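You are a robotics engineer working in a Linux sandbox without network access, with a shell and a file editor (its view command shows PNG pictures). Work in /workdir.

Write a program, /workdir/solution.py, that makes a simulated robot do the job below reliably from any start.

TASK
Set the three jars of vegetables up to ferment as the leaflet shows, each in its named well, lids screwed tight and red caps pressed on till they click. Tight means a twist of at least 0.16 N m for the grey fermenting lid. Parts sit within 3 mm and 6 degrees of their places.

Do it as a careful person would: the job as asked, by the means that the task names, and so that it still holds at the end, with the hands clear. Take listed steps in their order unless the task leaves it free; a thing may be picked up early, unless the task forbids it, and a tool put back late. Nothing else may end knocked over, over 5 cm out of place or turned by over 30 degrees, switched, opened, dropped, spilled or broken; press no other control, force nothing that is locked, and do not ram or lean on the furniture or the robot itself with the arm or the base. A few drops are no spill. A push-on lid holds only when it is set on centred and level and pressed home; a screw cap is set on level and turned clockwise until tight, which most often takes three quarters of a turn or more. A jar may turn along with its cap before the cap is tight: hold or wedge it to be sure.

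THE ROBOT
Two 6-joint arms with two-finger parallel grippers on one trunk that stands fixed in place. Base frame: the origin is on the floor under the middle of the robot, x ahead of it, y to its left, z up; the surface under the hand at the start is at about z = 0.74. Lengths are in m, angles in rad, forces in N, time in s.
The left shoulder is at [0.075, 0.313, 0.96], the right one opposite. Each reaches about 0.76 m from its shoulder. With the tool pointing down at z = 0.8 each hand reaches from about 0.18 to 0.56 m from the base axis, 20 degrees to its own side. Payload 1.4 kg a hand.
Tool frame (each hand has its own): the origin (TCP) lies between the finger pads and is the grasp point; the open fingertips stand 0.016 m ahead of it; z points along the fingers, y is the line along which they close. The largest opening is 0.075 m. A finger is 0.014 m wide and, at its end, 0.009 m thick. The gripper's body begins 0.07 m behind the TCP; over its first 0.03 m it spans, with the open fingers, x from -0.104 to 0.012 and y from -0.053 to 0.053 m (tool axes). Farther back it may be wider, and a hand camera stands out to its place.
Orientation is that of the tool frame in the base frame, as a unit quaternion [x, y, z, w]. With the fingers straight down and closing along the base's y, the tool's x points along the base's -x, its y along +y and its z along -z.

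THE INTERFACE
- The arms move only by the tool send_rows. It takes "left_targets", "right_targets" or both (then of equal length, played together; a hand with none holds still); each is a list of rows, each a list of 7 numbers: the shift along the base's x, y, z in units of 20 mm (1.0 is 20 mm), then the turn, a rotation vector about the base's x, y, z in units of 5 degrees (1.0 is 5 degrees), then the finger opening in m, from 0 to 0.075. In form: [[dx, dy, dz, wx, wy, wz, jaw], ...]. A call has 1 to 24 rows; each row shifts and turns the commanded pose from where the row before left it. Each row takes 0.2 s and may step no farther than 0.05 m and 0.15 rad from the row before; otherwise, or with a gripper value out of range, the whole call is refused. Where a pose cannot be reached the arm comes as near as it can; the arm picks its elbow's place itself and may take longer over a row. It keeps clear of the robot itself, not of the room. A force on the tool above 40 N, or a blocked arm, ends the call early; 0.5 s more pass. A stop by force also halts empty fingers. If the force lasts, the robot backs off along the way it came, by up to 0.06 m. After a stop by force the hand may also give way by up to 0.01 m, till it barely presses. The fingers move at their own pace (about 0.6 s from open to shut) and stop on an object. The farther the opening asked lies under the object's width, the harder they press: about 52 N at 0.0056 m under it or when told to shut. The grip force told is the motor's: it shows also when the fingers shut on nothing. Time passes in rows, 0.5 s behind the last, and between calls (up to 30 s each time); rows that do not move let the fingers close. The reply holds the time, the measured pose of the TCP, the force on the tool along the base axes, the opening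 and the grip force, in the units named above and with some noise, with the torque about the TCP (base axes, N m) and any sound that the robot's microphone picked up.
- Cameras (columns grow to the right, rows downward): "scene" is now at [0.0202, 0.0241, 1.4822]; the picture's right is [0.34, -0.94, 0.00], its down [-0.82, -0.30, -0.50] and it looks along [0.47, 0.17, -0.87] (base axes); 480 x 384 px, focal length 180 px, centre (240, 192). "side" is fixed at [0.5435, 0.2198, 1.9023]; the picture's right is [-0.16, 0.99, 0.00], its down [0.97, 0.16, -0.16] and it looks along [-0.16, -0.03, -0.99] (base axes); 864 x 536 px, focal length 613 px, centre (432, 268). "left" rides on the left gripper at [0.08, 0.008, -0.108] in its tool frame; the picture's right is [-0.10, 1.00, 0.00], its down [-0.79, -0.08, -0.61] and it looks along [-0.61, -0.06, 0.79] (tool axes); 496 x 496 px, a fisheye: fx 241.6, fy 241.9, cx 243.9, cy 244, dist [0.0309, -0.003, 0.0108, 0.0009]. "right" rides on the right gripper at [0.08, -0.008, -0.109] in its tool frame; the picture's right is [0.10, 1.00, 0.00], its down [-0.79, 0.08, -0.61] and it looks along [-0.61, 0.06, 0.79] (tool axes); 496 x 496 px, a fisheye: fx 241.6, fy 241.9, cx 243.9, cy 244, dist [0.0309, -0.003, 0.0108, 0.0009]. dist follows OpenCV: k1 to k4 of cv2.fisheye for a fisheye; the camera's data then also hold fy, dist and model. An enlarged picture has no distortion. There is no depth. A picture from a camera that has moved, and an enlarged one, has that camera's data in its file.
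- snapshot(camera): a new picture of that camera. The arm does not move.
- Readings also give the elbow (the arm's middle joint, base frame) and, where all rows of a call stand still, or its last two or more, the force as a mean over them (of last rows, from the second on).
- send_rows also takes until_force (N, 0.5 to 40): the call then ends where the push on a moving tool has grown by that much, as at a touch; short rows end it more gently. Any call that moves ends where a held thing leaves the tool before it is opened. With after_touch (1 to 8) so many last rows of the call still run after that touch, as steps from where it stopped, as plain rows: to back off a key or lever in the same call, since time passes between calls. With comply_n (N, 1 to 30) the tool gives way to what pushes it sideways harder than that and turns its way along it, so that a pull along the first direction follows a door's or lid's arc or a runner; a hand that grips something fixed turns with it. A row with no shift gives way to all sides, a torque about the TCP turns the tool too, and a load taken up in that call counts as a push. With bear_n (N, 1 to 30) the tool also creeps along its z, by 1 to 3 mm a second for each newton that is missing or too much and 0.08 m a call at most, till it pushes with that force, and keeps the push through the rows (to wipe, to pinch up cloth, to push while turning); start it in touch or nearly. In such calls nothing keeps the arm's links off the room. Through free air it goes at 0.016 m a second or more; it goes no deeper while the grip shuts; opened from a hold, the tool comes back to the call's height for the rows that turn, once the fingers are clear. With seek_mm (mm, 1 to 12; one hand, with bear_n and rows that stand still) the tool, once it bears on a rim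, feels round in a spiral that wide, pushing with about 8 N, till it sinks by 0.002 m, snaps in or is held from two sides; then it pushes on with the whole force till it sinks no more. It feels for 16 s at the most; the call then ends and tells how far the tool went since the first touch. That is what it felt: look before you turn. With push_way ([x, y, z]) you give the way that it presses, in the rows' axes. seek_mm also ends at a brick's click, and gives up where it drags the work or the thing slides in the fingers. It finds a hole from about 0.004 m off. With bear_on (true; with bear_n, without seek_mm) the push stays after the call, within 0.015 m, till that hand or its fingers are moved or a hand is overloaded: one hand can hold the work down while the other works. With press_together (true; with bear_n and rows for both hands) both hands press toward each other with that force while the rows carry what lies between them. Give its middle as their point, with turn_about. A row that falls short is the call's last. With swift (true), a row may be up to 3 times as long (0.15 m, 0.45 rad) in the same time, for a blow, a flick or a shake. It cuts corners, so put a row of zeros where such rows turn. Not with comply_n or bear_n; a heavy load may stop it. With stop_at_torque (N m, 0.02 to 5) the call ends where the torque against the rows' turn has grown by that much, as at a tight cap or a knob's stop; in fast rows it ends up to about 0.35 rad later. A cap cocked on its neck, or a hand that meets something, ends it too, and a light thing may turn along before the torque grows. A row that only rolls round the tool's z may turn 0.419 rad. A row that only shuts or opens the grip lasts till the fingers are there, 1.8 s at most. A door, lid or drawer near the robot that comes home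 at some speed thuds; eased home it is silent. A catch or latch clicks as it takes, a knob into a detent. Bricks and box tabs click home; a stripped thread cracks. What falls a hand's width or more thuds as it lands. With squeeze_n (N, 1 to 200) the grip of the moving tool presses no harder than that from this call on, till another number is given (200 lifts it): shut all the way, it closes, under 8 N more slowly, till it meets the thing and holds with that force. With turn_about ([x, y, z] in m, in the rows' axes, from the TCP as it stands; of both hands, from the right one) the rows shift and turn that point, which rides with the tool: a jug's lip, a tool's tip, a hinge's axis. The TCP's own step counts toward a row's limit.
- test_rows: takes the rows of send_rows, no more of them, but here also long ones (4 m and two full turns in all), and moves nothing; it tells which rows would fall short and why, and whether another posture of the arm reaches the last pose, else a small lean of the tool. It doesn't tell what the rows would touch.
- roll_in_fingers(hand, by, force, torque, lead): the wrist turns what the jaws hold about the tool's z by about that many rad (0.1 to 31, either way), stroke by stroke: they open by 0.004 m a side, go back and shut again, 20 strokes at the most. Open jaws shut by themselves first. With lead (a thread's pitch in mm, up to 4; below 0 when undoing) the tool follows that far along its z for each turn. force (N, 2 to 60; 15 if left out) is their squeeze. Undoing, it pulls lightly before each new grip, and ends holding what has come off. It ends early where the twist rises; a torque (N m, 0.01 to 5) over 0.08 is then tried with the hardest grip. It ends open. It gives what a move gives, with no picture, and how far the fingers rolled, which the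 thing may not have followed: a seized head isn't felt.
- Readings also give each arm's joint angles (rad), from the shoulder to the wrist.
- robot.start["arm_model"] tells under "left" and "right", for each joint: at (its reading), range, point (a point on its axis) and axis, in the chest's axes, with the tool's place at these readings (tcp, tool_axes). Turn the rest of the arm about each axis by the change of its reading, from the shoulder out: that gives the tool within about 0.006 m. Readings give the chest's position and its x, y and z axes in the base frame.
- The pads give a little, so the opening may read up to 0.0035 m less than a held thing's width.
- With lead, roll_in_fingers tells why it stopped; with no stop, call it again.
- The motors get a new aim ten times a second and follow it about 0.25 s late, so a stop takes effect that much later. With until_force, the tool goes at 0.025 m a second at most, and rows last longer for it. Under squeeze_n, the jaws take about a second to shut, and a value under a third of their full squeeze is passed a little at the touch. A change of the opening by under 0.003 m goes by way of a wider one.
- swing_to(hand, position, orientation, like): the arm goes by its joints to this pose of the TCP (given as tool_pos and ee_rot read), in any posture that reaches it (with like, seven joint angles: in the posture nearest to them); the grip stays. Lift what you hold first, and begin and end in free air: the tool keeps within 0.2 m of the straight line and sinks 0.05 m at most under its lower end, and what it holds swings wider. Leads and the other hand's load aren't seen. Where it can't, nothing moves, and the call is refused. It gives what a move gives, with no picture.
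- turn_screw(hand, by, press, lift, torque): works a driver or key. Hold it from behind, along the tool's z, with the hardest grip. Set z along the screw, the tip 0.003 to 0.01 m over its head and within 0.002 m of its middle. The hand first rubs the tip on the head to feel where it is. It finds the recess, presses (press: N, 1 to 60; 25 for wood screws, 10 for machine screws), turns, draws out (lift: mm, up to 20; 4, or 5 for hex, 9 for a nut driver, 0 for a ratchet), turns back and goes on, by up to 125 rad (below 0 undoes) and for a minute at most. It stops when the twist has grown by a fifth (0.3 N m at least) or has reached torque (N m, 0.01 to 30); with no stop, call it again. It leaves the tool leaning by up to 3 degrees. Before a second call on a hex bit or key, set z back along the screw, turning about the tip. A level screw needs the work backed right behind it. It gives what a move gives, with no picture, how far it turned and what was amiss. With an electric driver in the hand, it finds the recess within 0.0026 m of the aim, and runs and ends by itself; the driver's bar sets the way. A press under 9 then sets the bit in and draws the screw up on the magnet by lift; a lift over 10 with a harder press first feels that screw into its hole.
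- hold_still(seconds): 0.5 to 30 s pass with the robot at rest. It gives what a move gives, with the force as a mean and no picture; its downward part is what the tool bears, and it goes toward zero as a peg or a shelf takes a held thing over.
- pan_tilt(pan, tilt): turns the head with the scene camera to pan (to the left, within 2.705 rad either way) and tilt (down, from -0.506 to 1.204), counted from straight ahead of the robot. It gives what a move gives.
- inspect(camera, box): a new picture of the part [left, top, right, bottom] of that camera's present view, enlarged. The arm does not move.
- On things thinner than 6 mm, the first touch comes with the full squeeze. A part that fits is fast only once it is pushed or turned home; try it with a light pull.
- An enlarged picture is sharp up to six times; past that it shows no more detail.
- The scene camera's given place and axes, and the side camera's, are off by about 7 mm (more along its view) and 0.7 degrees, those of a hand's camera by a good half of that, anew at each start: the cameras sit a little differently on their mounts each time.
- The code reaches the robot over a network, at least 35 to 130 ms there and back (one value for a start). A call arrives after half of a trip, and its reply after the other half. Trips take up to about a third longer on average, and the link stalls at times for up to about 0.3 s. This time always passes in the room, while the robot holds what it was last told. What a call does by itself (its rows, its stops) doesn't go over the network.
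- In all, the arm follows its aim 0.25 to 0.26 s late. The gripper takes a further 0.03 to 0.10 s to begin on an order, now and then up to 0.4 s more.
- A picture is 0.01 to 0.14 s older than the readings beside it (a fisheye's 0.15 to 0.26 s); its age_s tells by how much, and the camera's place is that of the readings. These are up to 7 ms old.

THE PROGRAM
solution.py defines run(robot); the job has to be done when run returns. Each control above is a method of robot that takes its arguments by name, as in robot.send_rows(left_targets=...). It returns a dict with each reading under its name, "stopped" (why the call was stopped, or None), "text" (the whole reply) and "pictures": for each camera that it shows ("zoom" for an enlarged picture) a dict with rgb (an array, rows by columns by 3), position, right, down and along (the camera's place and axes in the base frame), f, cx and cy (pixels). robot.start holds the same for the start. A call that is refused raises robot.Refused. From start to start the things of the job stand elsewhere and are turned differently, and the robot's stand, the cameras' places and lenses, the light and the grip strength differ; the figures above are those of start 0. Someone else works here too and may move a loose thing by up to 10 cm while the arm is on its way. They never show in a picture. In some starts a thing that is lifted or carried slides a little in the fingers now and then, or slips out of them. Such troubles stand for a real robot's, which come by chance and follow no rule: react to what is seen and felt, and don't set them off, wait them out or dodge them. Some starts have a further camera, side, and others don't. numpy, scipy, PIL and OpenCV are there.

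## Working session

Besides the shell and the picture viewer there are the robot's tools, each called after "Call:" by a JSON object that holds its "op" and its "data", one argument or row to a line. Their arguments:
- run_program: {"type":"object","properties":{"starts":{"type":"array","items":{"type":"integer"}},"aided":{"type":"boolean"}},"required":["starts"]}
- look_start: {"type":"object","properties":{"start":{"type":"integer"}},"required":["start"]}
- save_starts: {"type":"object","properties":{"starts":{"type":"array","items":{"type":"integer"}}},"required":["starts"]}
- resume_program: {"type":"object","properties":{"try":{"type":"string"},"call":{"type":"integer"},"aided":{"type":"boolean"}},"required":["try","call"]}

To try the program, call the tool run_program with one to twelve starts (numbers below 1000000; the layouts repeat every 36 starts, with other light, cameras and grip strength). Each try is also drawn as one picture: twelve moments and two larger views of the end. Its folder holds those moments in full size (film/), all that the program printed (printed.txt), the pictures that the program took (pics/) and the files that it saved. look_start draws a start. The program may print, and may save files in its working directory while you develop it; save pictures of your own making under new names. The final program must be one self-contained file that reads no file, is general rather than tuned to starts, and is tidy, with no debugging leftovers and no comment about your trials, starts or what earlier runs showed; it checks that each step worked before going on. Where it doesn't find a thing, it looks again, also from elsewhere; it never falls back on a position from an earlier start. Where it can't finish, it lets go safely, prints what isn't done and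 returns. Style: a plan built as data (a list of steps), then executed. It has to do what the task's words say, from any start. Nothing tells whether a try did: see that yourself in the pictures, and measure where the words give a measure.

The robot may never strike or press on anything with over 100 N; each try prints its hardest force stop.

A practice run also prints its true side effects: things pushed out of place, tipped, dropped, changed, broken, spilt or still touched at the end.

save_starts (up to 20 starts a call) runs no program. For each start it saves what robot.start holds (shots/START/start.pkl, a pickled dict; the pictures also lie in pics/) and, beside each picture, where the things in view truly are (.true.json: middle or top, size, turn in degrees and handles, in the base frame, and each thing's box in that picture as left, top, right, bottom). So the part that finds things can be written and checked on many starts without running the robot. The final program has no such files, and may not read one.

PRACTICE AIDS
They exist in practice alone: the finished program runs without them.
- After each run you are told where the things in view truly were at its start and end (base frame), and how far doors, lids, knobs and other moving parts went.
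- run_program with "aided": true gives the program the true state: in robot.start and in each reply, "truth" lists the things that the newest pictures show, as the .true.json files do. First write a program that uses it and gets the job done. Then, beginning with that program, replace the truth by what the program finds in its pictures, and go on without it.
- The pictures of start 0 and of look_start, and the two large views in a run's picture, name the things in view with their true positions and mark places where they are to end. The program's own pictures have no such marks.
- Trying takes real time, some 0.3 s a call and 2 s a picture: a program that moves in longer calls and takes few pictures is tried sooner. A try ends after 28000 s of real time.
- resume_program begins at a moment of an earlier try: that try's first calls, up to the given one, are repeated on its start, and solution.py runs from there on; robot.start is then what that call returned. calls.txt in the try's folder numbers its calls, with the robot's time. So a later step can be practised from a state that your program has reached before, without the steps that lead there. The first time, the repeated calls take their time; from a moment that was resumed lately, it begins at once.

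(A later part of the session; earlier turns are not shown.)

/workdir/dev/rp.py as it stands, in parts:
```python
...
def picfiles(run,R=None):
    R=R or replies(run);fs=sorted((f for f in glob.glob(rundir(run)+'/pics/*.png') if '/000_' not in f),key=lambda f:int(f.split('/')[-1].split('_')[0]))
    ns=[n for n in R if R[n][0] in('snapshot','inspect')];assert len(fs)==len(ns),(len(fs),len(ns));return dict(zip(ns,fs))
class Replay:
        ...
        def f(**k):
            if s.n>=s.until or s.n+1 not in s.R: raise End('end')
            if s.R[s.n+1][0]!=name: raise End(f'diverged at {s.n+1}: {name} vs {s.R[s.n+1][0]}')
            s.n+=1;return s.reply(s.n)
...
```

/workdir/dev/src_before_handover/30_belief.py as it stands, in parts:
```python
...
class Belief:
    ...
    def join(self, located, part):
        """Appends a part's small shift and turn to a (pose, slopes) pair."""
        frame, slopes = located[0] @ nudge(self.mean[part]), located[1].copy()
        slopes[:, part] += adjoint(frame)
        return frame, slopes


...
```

```bash
cd /workdir/dev && cat src/20_view.py rp.py p3.py; ls /workdir/runs/026_start10 | head -30; grep -n "^STEP\|TROUBLE\|FOUND\|LOSE" /workdir/runs/026_start10/log.txt | tail -90 | cut -c1-150
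```

```text
# ---------------------------------------------------------------------------- pictures

def sample(image, pixels):
    """An image's values at pixels (..., 2), which may lie between and outside its own."""
    flat = pixels.reshape(-1, 2).astype(np.float32)
    padded = np.pad(flat, ((0, -len(flat) % 1024 + 1024 * (len(flat) == 0)), (0, 0))).reshape(-1, 1024, 2)
    values = cv2.remap(image, padded, None, cv2.INTER_LINEAR, borderMode=cv2.BORDER_REPLICATE)
    return values.reshape((-1,) + image.shape[2:])[:len(flat)].reshape(pixels.shape[:-1] + image.shape[2:])


class View:
    """One picture with its lens; points are given in the camera's frame."""

    def __init__(self, picture):
        self.focal = np.array([picture["f"], picture.get("fy", picture["f"])], float)
        self.centre = np.array([picture["cx"], picture["cy"]], float) - 0.5
        self.fisheye = picture["dist"] if picture.get("model") == "fisheye" else None
        axes = np.array([picture["right"], picture["down"], picture["along"]], float).T
        self.told = pose(picture["position"], turn(rotvec_of(axes)))
        self.image = cv2.GaussianBlur(np.asarray(picture["rgb"], np.float32), (0, 0), 0.7)
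        self.size = np.array(self.image.shape[1::-1])
        self.open = np.zeros(self.image.shape[:2], np.uint8)
        self.open[4:-4, 4:-4] = 255
        if self.fisheye is not None:
            self.open &= cv2.circle(0 * self.open, tuple(int(c) for c in self.centre), int(1.08 * self.focal[0]), 255, -1)
        light = np.log(self.image + 6)
        self.tone = np.dstack([light[..., 0] - light[..., 1], light[..., 2] - light[..., 1], light[..., 1]])
        across, down = (cv2.Sobel(self.image, -1, *way) / 8 for way in ((1, 0), (0, 1)))
        xx, xy, yy = (across * across).sum(2), (across * down).sum(2), (down * down).sum(2)
        self.grain = max(float(np.percentile(np.sqrt(xx + yy), 25)), 0.5)
        self.lines = np.dstack([xx - yy, 2 * xy]) / (xx + yy + (3 * self.grain) ** 2)[..., None]
        self.blurred = {}

    def project(self, points):
        x, y, z = points[..., 0], points[..., 1], points[..., 2]
        if self.fisheye is None:
            scale = 1 / np.maximum(z, 1e-3)
        else:
            radius = np.sqrt(x * x + y * y) + 1e-12
            angle = np.arctan2(radius, z)
            scale = angle * np.polyval([*self.fisheye[::-1], 1], angle * angle) / radius
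        return np.stack([x * scale * self.focal[0] + self.centre[0], y * scale * self.focal[1] + self.centre[1]], -1)

    def rays(self, pixels):
        """Lines of sight of a picture without distortion."""
        flat = (pixels - self.centre) / self.focal
        return np.concatenate([flat, np.ones(flat.shape[:-1] + (1,))], -1)

    def shows(self, points):
        return (sample(self.open, self.project(points)) > 250) & (points[..., 2] > 0.02)

    def silhouette(self, corners):
        """Mask of what the hull of these corners takes up in the picture."""
        pairs = np.array(list(itertools.combinations(corners, 2)))
        points = np.linspace(pairs[:, 0], pairs[:, 1], 9).reshape(-1, 3)
        pixels = self.project(points[points[:, 2] > 0.01]).clip(-3000, 3000).round().astype(np.int32)
        mask = np.zeros_like(self.open)
        return cv2.fillConvexPoly(mask, cv2.convexHull(pixels), 1) > 0 if len(pixels) else mask > 0

    def only(self, mask):
        """A copy that has no lines outside the mask."""
        rest = copy.copy(self)
        rest.lines, rest.blurred = self.lines * cv2.erode(mask.astype(np.uint8), np.ones((5, 5)))[..., None], {}
        return rest

    def trace(self, frames, rows):
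        """Where outline rows fall for these poses in the camera's frame: points, pixels, normals."""
        points = carry(frames, rows[:, :3])
        pixels = self.project(points)
        x, y = np.moveaxis(self.project(carry(frames, rows[:, :3] + 1e-4 * rows[:, 3:])) - pixels, -1, 0)
        length = np.sqrt(x * x + y * y) + 1e-12
        return points, pixels, np.stack([-y / length, x / length], -1)

    def flow(self, frame, points):
        """How the pixels of a frame's points move with a twist of that frame: (n, 2, 6)."""
        seen = carry(frame, points)
        pixels = self.project(seen)
        shift = np.stack([self.project(seen + 1e-6 * axis) - pixels for axis in frame[:3, :3].T], -1) / 1e-6
        return np.concatenate([shift, np.cross(points[:, None], shift)], -1)

    def support(self, pixels, normals, blur):
        """How well lines of the picture run along these points, from -1 to 1."""
        blur = round(float(blur), 1)
        if blur not in self.blurred:
            self.blurred[blur] = cv2.GaussianBlur(self.lines, (0, 0), blur)
        lines = sample(self.blurred[blur], pixels)
        x, y = normals[..., 0], normals[..., 1]
        return lines[..., 0] * (x * x - y * y) + lines[..., 1] * 2 * x * y

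    def edges(self, pixels, normals, reach):
        """Offset along each normal to the likeliest edge near by, and the trust in it."""
        steps = span(1.5 * reach + 1.5, 0.5)
        aside = normals[:, None, None, ::-1] * [-1, 1] * np.array([-1, 0, 1])[:, None]
        probes = pixels[:, None, None] + steps[:, None, None] * normals[:, None, None] + aside
        strip = sample(self.image, probes)
        slope = norm((strip[:, 2:] - strip[:, :-2]).mean(2), axis=2)
        before, here, after, steps = slope[:, :-2], slope[:, 1:-1], slope[:, 2:], steps[2:-2]
        square = (here ** 2 - 0.7 * ((strip[:, 2:-2, 2] - strip[:, 2:-2, 0]) ** 2).sum(2)).clip(0)
        merit = square ** 0.25 * np.exp(-0.5 * (steps / reach) ** 2) * (here >= before) * (here > after)
        best = np.arange(len(pixels)), merit.argmax(1)
        between = (before - after)[best] / ((before - 2 * here + after)[best] - 1e-9)
        strength = square[best] * (merit[best] > 0)
        return steps[best[1]] + 0.25 * between.clip(-1, 1), strength / (strength + (3 * self.grain) ** 2)


def fit_outline(view, frame, draw, twist, prior, reaches):
    """Twist of a frame that lays its outline on the picture's edges.

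    draw(frame) gives the outline's rows. Returns the twist, what the picture alone tells of
    it (an information matrix and vector), the share of the outline that fits, and its points.
    """
    firmness = np.linalg.inv(prior + 1e-12 * np.eye(6))
    for reach in reaches:
        moved = frame @ nudge(twist)
        rows = draw(moved)
        if len(rows) < 10:
            return twist, np.zeros((6, 6)), np.zeros(6), 0.0, rows[:, :3]
        _, pixels, normals = view.trace(moved, rows)
        offsets, trust = view.edges(pixels, normals, reach)
        slopes = np.einsum("ni,nij->nj", normals, view.flow(moved, rows[:, :3]))
        offsets = offsets + slopes @ twist
        for _ in range(4):
            misses = offsets - slopes @ twist
            weights = trust / (1 + (misses / (0.5 * reach + 0.3)) ** 2) ** 2 / (0.5 * reach + 0.3) ** 2
            information, pull = slopes.T @ (weights[:, None] * slopes), slopes.T @ (weights * offsets)
            twist = np.linalg.solve(information + firmness, pull)
    return twist, information, pull, float((trust * (abs(misses) < 1.1)).mean()), rows[:, :3]


def search_outline(view, frame, rows, prior):
    """The twist, among those that the prior allows, whose outline the picture supports best."""
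    rows = rows[::max(len(rows) // 120, 1)]
    flow = view.flow(frame, rows[:, :3]).reshape(-1, 6)
    root = np.linalg.cholesky(prior + 1e-12 * np.eye(6))
    _, pixels_per_sigma, ways = np.linalg.svd(flow @ root / np.sqrt(len(rows)), full_matrices=False)
    _, pixels, normals = view.trace(frame, rows)
    best, halves = np.zeros(4), 3.5 * pixels_per_sigma[:4]
    ways = root @ ways[:4].T / pixels_per_sigma[:4]
    while halves.max() > 2.5:
        step = 1.5
        while np.prod(2 * np.ceil(halves / step) * (halves > step) + 1) > 5000:
            step *= 1.2
        tries = best + grid(*[span(half * (half > step), step) for half in halves])
        if halves.max() > 20:
            _, moved, turned = view.trace(frame @ nudge(tries @ ways.T), rows)
        else:
            _, pixels, turned = view.trace(frame @ nudge(ways @ best), rows)
            moved = pixels + ((tries - best) @ ways.T @ flow.T).reshape(len(tries), -1, 2)
        score = view.support(moved, turned, 0.6 * step).mean(1)
        best = tries[(score * np.exp(-0.015 * ((tries / pixels_per_sigma[:4]) ** 2).sum(1))).argmax()]
        halves = np.minimum(halves, 1.5 * step)
    return ways @ best


"""offline: load sources + harness, replay a run from a checkpoint"""
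import glob,os,json,pickle,types
os.environ.setdefault('OMP_NUM_THREADS','1')
for _f in [os.environ['CODE']] if 'CODE' in os.environ else sorted(glob.glob('/workdir/dev/src/*.py'))+['/workdir/dev/harness.py']: exec(compile(open(_f).read(),_f,'exec'))
from montage import montage
WRITE_OV=False
class Refused(Exception): pass
class End(BaseException): pass
def rundir(r): return glob.glob(f'/workdir/runs/{r}')[0] if not r.startswith('/') else r
def replies(run):
    out={};f=open(rundir(run)+'/replies.pkl','rb')
    while True:
        try: n,name,k,d=pickle.load(f)
        except EOFError: return out
        out[n]=name,k,d
def picfiles(run,R=None):
    R=R or replies(run);fs=sorted((f for f in glob.glob(rundir(run)+'/pics/*.png') if '/000_' not in f),key=lambda f:int(f.split('/')[-1].split('_')[0]))
    ns=[n for n in R if R[n][0] in('snapshot','inspect')];assert len(fs)==len(ns),(len(fs),len(ns));return dict(zip(ns,fs))
class Replay:
    Refused=Refused
    def __init__(s,run,n=0,until=10**9): s.run=rundir(run);s.start=pickle.load(open(s.run+'/start.pkl','rb'));s.R=replies(run);s.n=n;s.until=until;s.files=picfiles(run,s.R)
    def reply(s,n):
        name,k,d=s.R[n];d=dict(d);d['pictures']={c:dict(p,rgb=cv2.imread(s.files[n])[:,:,::-1].copy()) for c,p in d['pictures'].items() if name in('snapshot','inspect')};return d
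    def __getattr__(s,name):
        if name.startswith('__'): raise AttributeError(name)
        def f(**k):
            if s.n>=s.until or s.n+1 not in s.R: raise End('end')
            if s.R[s.n+1][0]!=name: raise End(f'diverged at {s.n+1}: {name} vs {s.R[s.n+1][0]}')
            s.n+=1;return s.reply(s.n)
        return f
def checkpoints(run): return sorted(int(f[-8:-4]) for f in glob.glob(rundir(run)+'/ck_*.pkl'))
def restore(run,n,until=10**9):
    return undump(f'{rundir(run)}/ck_{n:04d}.pkl',Counter(Replay(run,n,until),n))
def replay(run,until,frm=None,quiet=False):
    """worker just before call until+1"""
    global LOG
    n=max(c for c in checkpoints(run) if c<=(until-1 if frm is None else frm));W,plan=restore(run,n,until);old=LOG
    if quiet: LOG=open(os.devnull,'w')
    try:
        while step:=W.next_step(plan): W.attempt(step)
    except End as e:
        if str(e)!='end': print(e)
    LOG=old;return W
from p2 import *
for i in map(int,sys.argv[1:]):
    W,F=world(i);S=W.sight;P=W.planner;o=[]
    for v,j,l in zip(VEGETABLES,S.all('jar'),S.all('lid')):
        j.put(S.one('well',v),pose(),np.zeros(6),np.zeros(6));l.put(j,pose([0,0,.092]),np.zeros(6),np.zeros(6))
    for l in S.all('lid'):
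        c={a:P.fittings(a,l,l.parent)[0].min() for a in W.arms.values()};a=min(c,key=c.get)
        try: g,lev=P.stroke(a,l)
        except Trouble as e: o.append('!!');continue
        a.joints=a.joints_for(pose(l.frame[:3,3])@g);p=l.parent;fr=l.frame;l.put(a,inverse(a.frame)@fr,np.zeros(6),np.zeros(6));a.held=l
        n=len(W.turning(a,3.6,lev));a.held=None;l.put(p,pose([0,0,.092]),np.zeros(6),np.zeros(6))
        o.append(f"{a.side[0]} d{norm((fr[:3,3]-ARM_FOOT[a.side])[:2]):.2f} c{c[a]:.1f} t{tilt_and_heading(g)[0]/DEG:.0f} lev{lev:.2f} {(n-1)*.09/DEG:.0f}deg")
    print(i,' | '.join(o))
calls.txt
ck_0000.pkl
ck_0012.pkl
ck_0043.pkl
ck_0052.pkl
ck_0136.pkl
ck_0214.pkl
ck_0225.pkl
ck_0233.pkl
ck_0307.pkl
ck_0309.pkl
ck_0319.pkl
ck_0393.pkl
ck_0398.pkl
ck_0408.pkl
ck_0431.pkl
ck_0455.pkl
ck_0477.pkl
ck_0480.pkl
ck_0491.pkl
ck_0541.pkl
ck_0547.pkl
ck_0561.pkl
ck_0639.pkl
ck_0645.pkl
ck_0648.pkl
ck_0651.pkl
ck_0654.pkl
ck_0731.pkl
ck_0781.pkl
13:  FOUND jar [467.5 518.1 792.5] lean 0 [-0.0 -0.0 1.0] share 0.76 [-11.5 6.1 0.5]
14:  FOUND jar [342.0 344.6 792.4] lean 0 [0.0 -0.0 1.0] share 0.83 [-10.0 5.6 0.4]
15:  FOUND jar [506.1 360.0 792.5] lean 0 [0.0 -0.0 1.0] share 0.81 [-9.9 6.0 0.5]
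16:  FOUND cap [344.8 -212.0 746.0] lean 0 [0.0 -0.0 1.0] share 1.00 None
17:  FOUND cap [380.8 -296.1 746.0] lean 0 [0.0 -0.0 1.0] share 1.00 [-6.2 4.9 -0.0]
18:  FOUND cap [534.4 -172.0 746.0] lean 0 [0.0 -0.0 1.0] share 0.90 None
19:  FOUND float [265.9 -232.8 755.0] lean 0 [-0.0 0.0 1.0] share 1.00 [-6.1 3.2 -0.0]
20:  FOUND float [468.5 -371.7 755.1] lean 0 [-0.0 -0.0 1.0] share 1.00 [-5.5 5.3 0.1]
21:  FOUND float [455.0 -78.2 755.0] lean 0 [-0.0 0.0 1.0] share 1.00 [-8.0 5.8 0.0]
22:  FOUND weight [418.9 159.0 754.6] lean 0 [0.0 0.0 1.0] share 0.88 [-9.1 5.0 -0.4]
23:  FOUND weight [299.0 262.6 754.6] lean 0 [0.0 -0.0 1.0] share 0.84 [-9.0 4.6 -0.4]
24:  FOUND weight [358.7 472.0 754.6] lean 0 [0.0 -0.0 1.0] share 0.84 [-10.3 6.0 -0.4]
25:  FOUND lid [474.4 258.5 753.9] lean 0 [0.0 0.0 1.0] share 0.90 [-9.6 5.5 -0.1]
26:  FOUND lid [426.6 3.7 753.8] lean 0 [0.0 0.0 1.0] share 0.90 [-7.4 5.7 -0.2]
27:  FOUND lid [371.2 -136.5 753.9] lean 0 [0.0 -0.0 1.0] share 0.82 None
28:  FOUND airlock [679.1 -222.4 774.0] lean 0 [0.0 0.0 1.0] share 0.78 [-7.9 6.6 0.0]
29:  FOUND airlock [315.6 -292.8 774.0] lean 0 [0.0 0.0 1.0] share 0.77 [-5.4 4.2 -0.0]
30:  FOUND airlock [312.1 -411.3 774.0] lean 0 [0.0 -0.0 1.0] share 0.76 [-4.9 3.7 0.0]
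32:STEP make room  try 0 call 12 cpu 7 wall 21
33:STEP jar for the kraut  try 0 call 12 cpu 12 wall 31
65:STEP jar for the beet  try 0 call 43 cpu 18 wall 96
77:TROUBLE Hindered('the left arm was stopped: stopped in row 13 (left hand): the held thing left the tool; the commanded pose is now the measured one
79:STEP jar for the beet (recover) try 1 call 52 cpu 20 wall 112
81:  LOSE jar [388.8 219.6 907.3]
91:  LOSE weight [418.9 157.8 754.6]
92:  FOUND weight [589.1 2.8 754.7] lean 0 [0.0 -0.0 1.0] share 0.57 None
117:STEP jar for the beet  try 1 call 136 cpu 34 wall 233
118:TROUBLE Trouble('no jar is to be seen') at ['fit:2090', 'fetch:2074']
120:STEP jar for the beet (recover) try 2 call 136 cpu 34 wall 233
124:  FOUND leaflet [726.6 565.4 872.5] lean 0 [-0.0 0.0 1.0] share 0.45 None
153:STEP jar for the beet  try 2 call 214 cpu 48 wall 339
154:TROUBLE Trouble('no jar is to be seen') at ['fit:2090', 'fetch:2074']
156:STEP jar for the beet (recover) try 3 call 214 cpu 48 wall 339
167:STEP jar for the beet  try 3 call 225 cpu 50 wall 349
168:TROUBLE Trouble('no jar is to be seen') at ['fit:2090', 'fetch:2074']
170:STEP jar for the beet (recover) try 4 call 225 cpu 50 wall 349
179:STEP jar for the beet  try 4 call 233 cpu 53 wall 356
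180:TROUBLE Trouble('no jar is to be seen') at ['fit:2090', 'fetch:2074']
182:STEP jar for the beet (recover) try 5 call 233 cpu 53 wall 356
212:STEP jar for the beet  try 5 call 307 cpu 66 wall 447
213:TROUBLE Trouble('no jar is to be seen') at ['fit:2090', 'fetch:2074']
215:STEP jar for the beet (recover) try 6 call 307 cpu 66 wall 447
219:TROUBLE Hindered('the right arm was stopped: out of reach') at ['look_round:1805', 'park:1777', 'travel:1295', 'drive:1275', 'send:1225']
220:TROUBLE Hindered('the right arm was stopped: out of reach') at ['recover:2145', 'look_round:1805', 'park:1777', 'travel:1295', 'drive:1275', 'send
222:STEP jar for the beet (recover) try 7 call 309 cpu 66 wall 449
232:STEP jar for the beet  try 7 call 319 cpu 69 wall 459
233:TROUBLE Trouble('no jar is to be seen') at ['fit:2090', 'fetch:2074']
235:STEP jar for the carrot (recover) try 0 call 319 cpu 69 wall 459
265:STEP jar for the carrot  try 0 call 393 cpu 86 wall 560
271:TROUBLE Trouble('one weight is not where it was') at ['fit:2090', 'fetch:2078', 'pick:1889', 'check_loose:1838']
273:STEP jar for the carrot (recover) try 1 call 398 cpu 87 wall 570
284:STEP jar for the carrot  try 1 call 408 cpu 91 wall 583
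309:STEP weight for the kraut  try 0 call 431 cpu 94 wall 620
335:STEP weight for the carrot  try 0 call 455 cpu 99 wall 656
358:STEP lid for the kraut  try 0 call 477 cpu 103 wall 693
363:TROUBLE Trouble('one airlock is not where it was') at ['fit:2090', 'fetch:2078', 'pick:1889', 'check_loose:1838']
365:STEP lid for the kraut (recover) try 1 call 480 cpu 105 wall 700
376:STEP lid for the kraut  try 1 call 491 cpu 108 wall 713
425:STEP lid for the carrot  try 0 call 541 cpu 113 wall 804
431:TROUBLE Moved('the lid has shifted') at ['fit:2090', 'fetch:2078', 'pick:1889', 'check_loose:1840']
433:STEP lid for the carrot  try 1 call 547 cpu 115 wall 817
448:TROUBLE Hindered('the left arm was stopped: stopped in row 10 (left hand): the held thing left the tool; the commanded pose is now the measured on
450:STEP lid for the carrot (recover) try 2 call 561 cpu 117 wall 840
452:  LOSE lid [427.3 90.6 848.0]
465:  FOUND lid [498.0 227.9 753.9] lean 0 [0.0 -0.0 1.0] share 0.68 [-6.0 3.9 -0.1]
485:STEP lid for the carrot  try 2 call 639 cpu 132 wall 942
491:  LOSE lid [499.2 228.0 753.9]
492:  FOUND lid [499.1 227.6 754.2] lean 0 [-0.0 0.0 1.0] share 0.50 [-4.9 3.6 0.2]
493:TROUBLE Moved('the lid is not where it was') at ['fit:2090', 'fetch:2078', 'pick:1889', 'check_loose:1831']
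495:STEP lid for the carrot  try 3 call 645 cpu 134 wall 954
500:  LOSE lid [499.2 227.6 754.2]
501:  FOUND lid [500.0 228.1 754.1] lean 0 [-0.0 0.0 1.0] share 0.52 [-4.0 4.1 0.1]
502:TROUBLE Moved('the lid is not where it was') at ['fit:2090', 'fetch:2078', 'pick:1889', 'check_loose:1831']
504:STEP lid for the carrot  try 4 call 648 cpu 136 wall 960
509:  LOSE lid [500.0 228.1 754.1]
510:  FOUND lid [499.5 228.0 754.2] lean 0 [-0.0 0.0 1.0] share 0.45 [-4.5 4.0 0.2]
511:TROUBLE Moved('the lid is not where it was') at ['fit:2090', 'fetch:2078', 'pick:1889', 'check_loose:1831']
513:STEP lid for the carrot  try 5 call 651 cpu 138 wall 966
518:  LOSE lid [499.6 228.0 754.2]
519:TROUBLE Trouble('the lid is not where it was') at ['fit:2090', 'fetch:2078', 'pick:1889', 'check_loose:1831']
521:STEP lid for the carrot (recover) try 6 call 654 cpu 140 wall 972
553:STEP lid for the carrot  try 6 call 731 cpu 159 wall 1081
602:STEP make room  try 0 call 781 cpu 164 wall 1172
603:STEP airlock for the kraut  try 0 call 781 cpu 167 wall 1174
628:STEP airlock for the carrot  try 0 call 806 cpu 171 wall 1211
652:STEP float for the kraut  try 0 call 830 cpu 174 wall 1246
682:STEP float for the carrot  try 0 call 859 cpu 178 wall 1281
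704:STEP cap for the kraut  try 0 call 882 cpu 182 wall 1312
731:STEP cap for the carrot  try 0 call 909 cpu 186 wall 1352
758:STEP look round  try 0 call 936 cpu 190 wall 1388
```

```bash
cd /workdir/dev && cat > z1.py <<'E'
from rp import *
F=picfiles('026_start10')
fs=[F[n] for n in sorted(F) if 641<=n<=654][:6]+[F[n] for n in sorted(F) if 54<=n<=66][:6]
print([f.split('/')[-1] for f in fs])
open('/tmp/l.txt','w').write(' '.join(fs))
E
python z1.py; cat montage.py; python montage.py m.png 4 0.8 $(cat /tmp/l.txt); cat p2.py
```

```text
['691_left.png', '692_zoom.png', '694_left.png', '695_zoom.png', '697_left.png', '698_zoom.png', '068_scene.png', '069_zoom.png', '070_zoom.png', '071_zoom.png', '072_zoom.png', '073_zoom.png']
import sys, cv2, numpy as np
def montage(files, out, cols=3, scale=1.0, labels=None):
    ims=[cv2.imread(f) if isinstance(f,str) else f for f in files]
    h=max(i.shape[0] for i in ims); w=max(i.shape[1] for i in ims)
    rows=(len(ims)+cols-1)//cols
    M=np.zeros((rows*h,cols*w,3),np.uint8)
    for k,i in enumerate(ims):
        i=i.copy()
        lab=labels[k] if labels else (files[k][-32:] if isinstance(files[k],str) else str(k))
        cv2.putText(i,lab,(4,14),cv2.FONT_HERSHEY_SIMPLEX,0.45/min(1,scale),(0,255,255),1)
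        M[(k//cols)*h:(k//cols)*h+i.shape[0],(k%cols)*w:(k%cols)*w+i.shape[1]]=i
    if scale!=1: M=cv2.resize(M,None,fx=scale,fy=scale,interpolation=cv2.INTER_AREA if scale<1 else cv2.INTER_CUBIC)
    cv2.imwrite(out,M)
if __name__=='__main__':
    montage(sys.argv[4:],sys.argv[1],int(sys.argv[2]),float(sys.argv[3]))
# offline planner dry run on the saved layouts: truth parts + furniture found in the side picture
from lib import *
from truth import truth
import sys,time,types
src=open('src/70_job.py').read()
def world(i):
    st=pickle.load(open(f'../shots/{i}/start.pkl','rb'));W=Worker(types.SimpleNamespace(start=st));S=W.sight
    f=f'furn{i}.pkl'
    if not os.path.exists(f):
        v=View(st['pictures']['side']);look=Look(v,lambda:fixed(v.told),None);S.table=S.find_table(look)
        p=look.local(S.table_points(.012));t=sample(v.tone,v.project(p))[v.shows(p)];t=t[(t[:,1]-t[:,0]>.1)&(t[:,2]>4)];look.table_tone=np.median(t,0)
        S.search([look],('leaflet','rack','stand','jar','cap','lid'));T=[np.array(t['centre']) for t in truth(i)]
        pickle.dump((S.table,[(t.kind,t.frame) for t in S.things if t.known and (t.kind in('leaflet','rack') or t.kind in('lid','cap') and min(norm(t.middle-c) for c in T)>.035)]),open(f,'wb'))
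        for t in S.things: t.known=False
    S.table,F=pickle.load(open(f,'rb'))
    for t in truth(i):
        k=t['name'].split()[-1];c=np.array(t['centre'])
        th=S.one('jar',t['name'].split()[0]) if k=='jar' else next(x for x in S.all(k) if not x.known)
        if k=='stand':
            S.lay(th,pose([*c[:2],TABLE_Z])@spin(t['yaw']*DEG+np.pi/2),2)
            for j,n in enumerate(VEGETABLES): S.one('well',n).put(th,pose([0,(1-j)*WELL_PITCH,WELL_FLOOR]),np.zeros(6),np.zeros(6))
        elif t['tilt']>45: S.lay(th,pose([*c[:2],TABLE_Z])@spin(t['yaw']*DEG)@pose([-.034,0,.017],turn([0,np.pi/2,0])),2)
        else: S.lay(th,pose([*c[:2],TABLE_Z]),2)
    for k,fr in F:
        for x in S.all(k):
            if not x.known: S.lay(x,fr,2);break
    for a in W.arms.values(): a.joints=W.park_joints(a)
    S.aimed={'left','right'}
    return W,[k for k,_ in F]
def do(W,m,base):
    a,t=m.arm,m.thing;part=m.part;P=W.planner
    for o in W.arms.values():
        if o is not a: P.route(o,W.park_joints(o));o.joints=W.park_joints(o)
    tool=t.frame@m.grasp;a.opening=a.jaw=part.opening;P.route(a,a.joints_for(raised(tool,part.hover)))
    t.put(a,inverse(m.grasp),np.zeros(6),np.zeros(6));a.held=t;a.opening=part.width;a.jaw=0;a.part=part;a.joints=a.joints_for(raised(tool,.025));tl=tilt_of(a)
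    try:
        if m.spot is None: c,gr=P.fittings(a,t,base,tl);g2=a.joints_for(holding_for(a,lambda:base.frame,gr[0])(part.mouth+.025))
        else: c,gr=P.grasps(a,t,pose(m.spot),part,tl);g2=a.joints_for(holding_for(a,lambda:pose(m.spot),gr[0])(.02))
        P.route(a,g2);a.joints=g2
    finally:
        a.held=None
        if m.spot is None: t.put(base,pose([0,0,part.seat]),np.zeros(6),np.zeros(6))
        else: W.sight.lay(t,pose(m.spot),2);a.joints=a.joints_for(raised(t.frame@gr[0],part.hover))
    if t.kind=='lid' and m.spot is None: P.stroke(a,t)
def dry(i):
    W,F=world(i);S=W.sight;P=W.planner;out=[];t0=time.time();stack={v:{'well':S.one('well',v)} for v in VEGETABLES}
    def run(m,base,tag):
        p=m.thing.middle;s=f"{tag}{m.thing.kind[:3]}{m.arm.side[0].upper()}"+(f"{m.cost:.1f}@{p[0]:.2f},{p[1]:.2f}t{tilt_and_heading(m.grasp)[0]/DEG:.0f}" if m.cost>3.5 or tag else '')+('*' if m.part.short else '')+('>' if m.spot is not None else '')
        try: do(W,m,base)
        except Trouble as e: s+=f'!!{e}'
        out.append(s)
    for kind in PARTS:
        if kind in('jar','airlock'):
            for t in S.things:
                if t.is_loose():
                    m=P.way_out(t)
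                    if m: run(m,None,'OUT')
        for v in VEGETABLES:
            base=stack[v][PARTS[kind].onto]
            for _ in range(4):
                L=[t for t in S.all(kind) if t.is_loose() and t.colour in(kind,v)]
                m=P.best_move(L,base) if L else None
                if m and not np.isfinite(m.cost): out.append(f'!!INF {kind} {[t.middle[:2].round(3).tolist() for t in L]}');[S.lose(t) for t in L];m=None
                if m is None: t=next(x for x in S.all(kind) if not x.known and x.colour in(kind,v));t.put(base,pose([0,0,PARTS[kind].seat]),np.zeros(6),np.zeros(6));stack[v][kind]=t;break
                run(m,base,'')
                if m.spot is None: stack[v][kind]=m.thing;break
    print(i,[k for k in('leaflet','rack') if k not in F],' '.join(out),'%.0fs'%(time.time()-t0),flush=True)
if __name__=='__main__':
    for i in map(int,sys.argv[1:]): dry(i)
```

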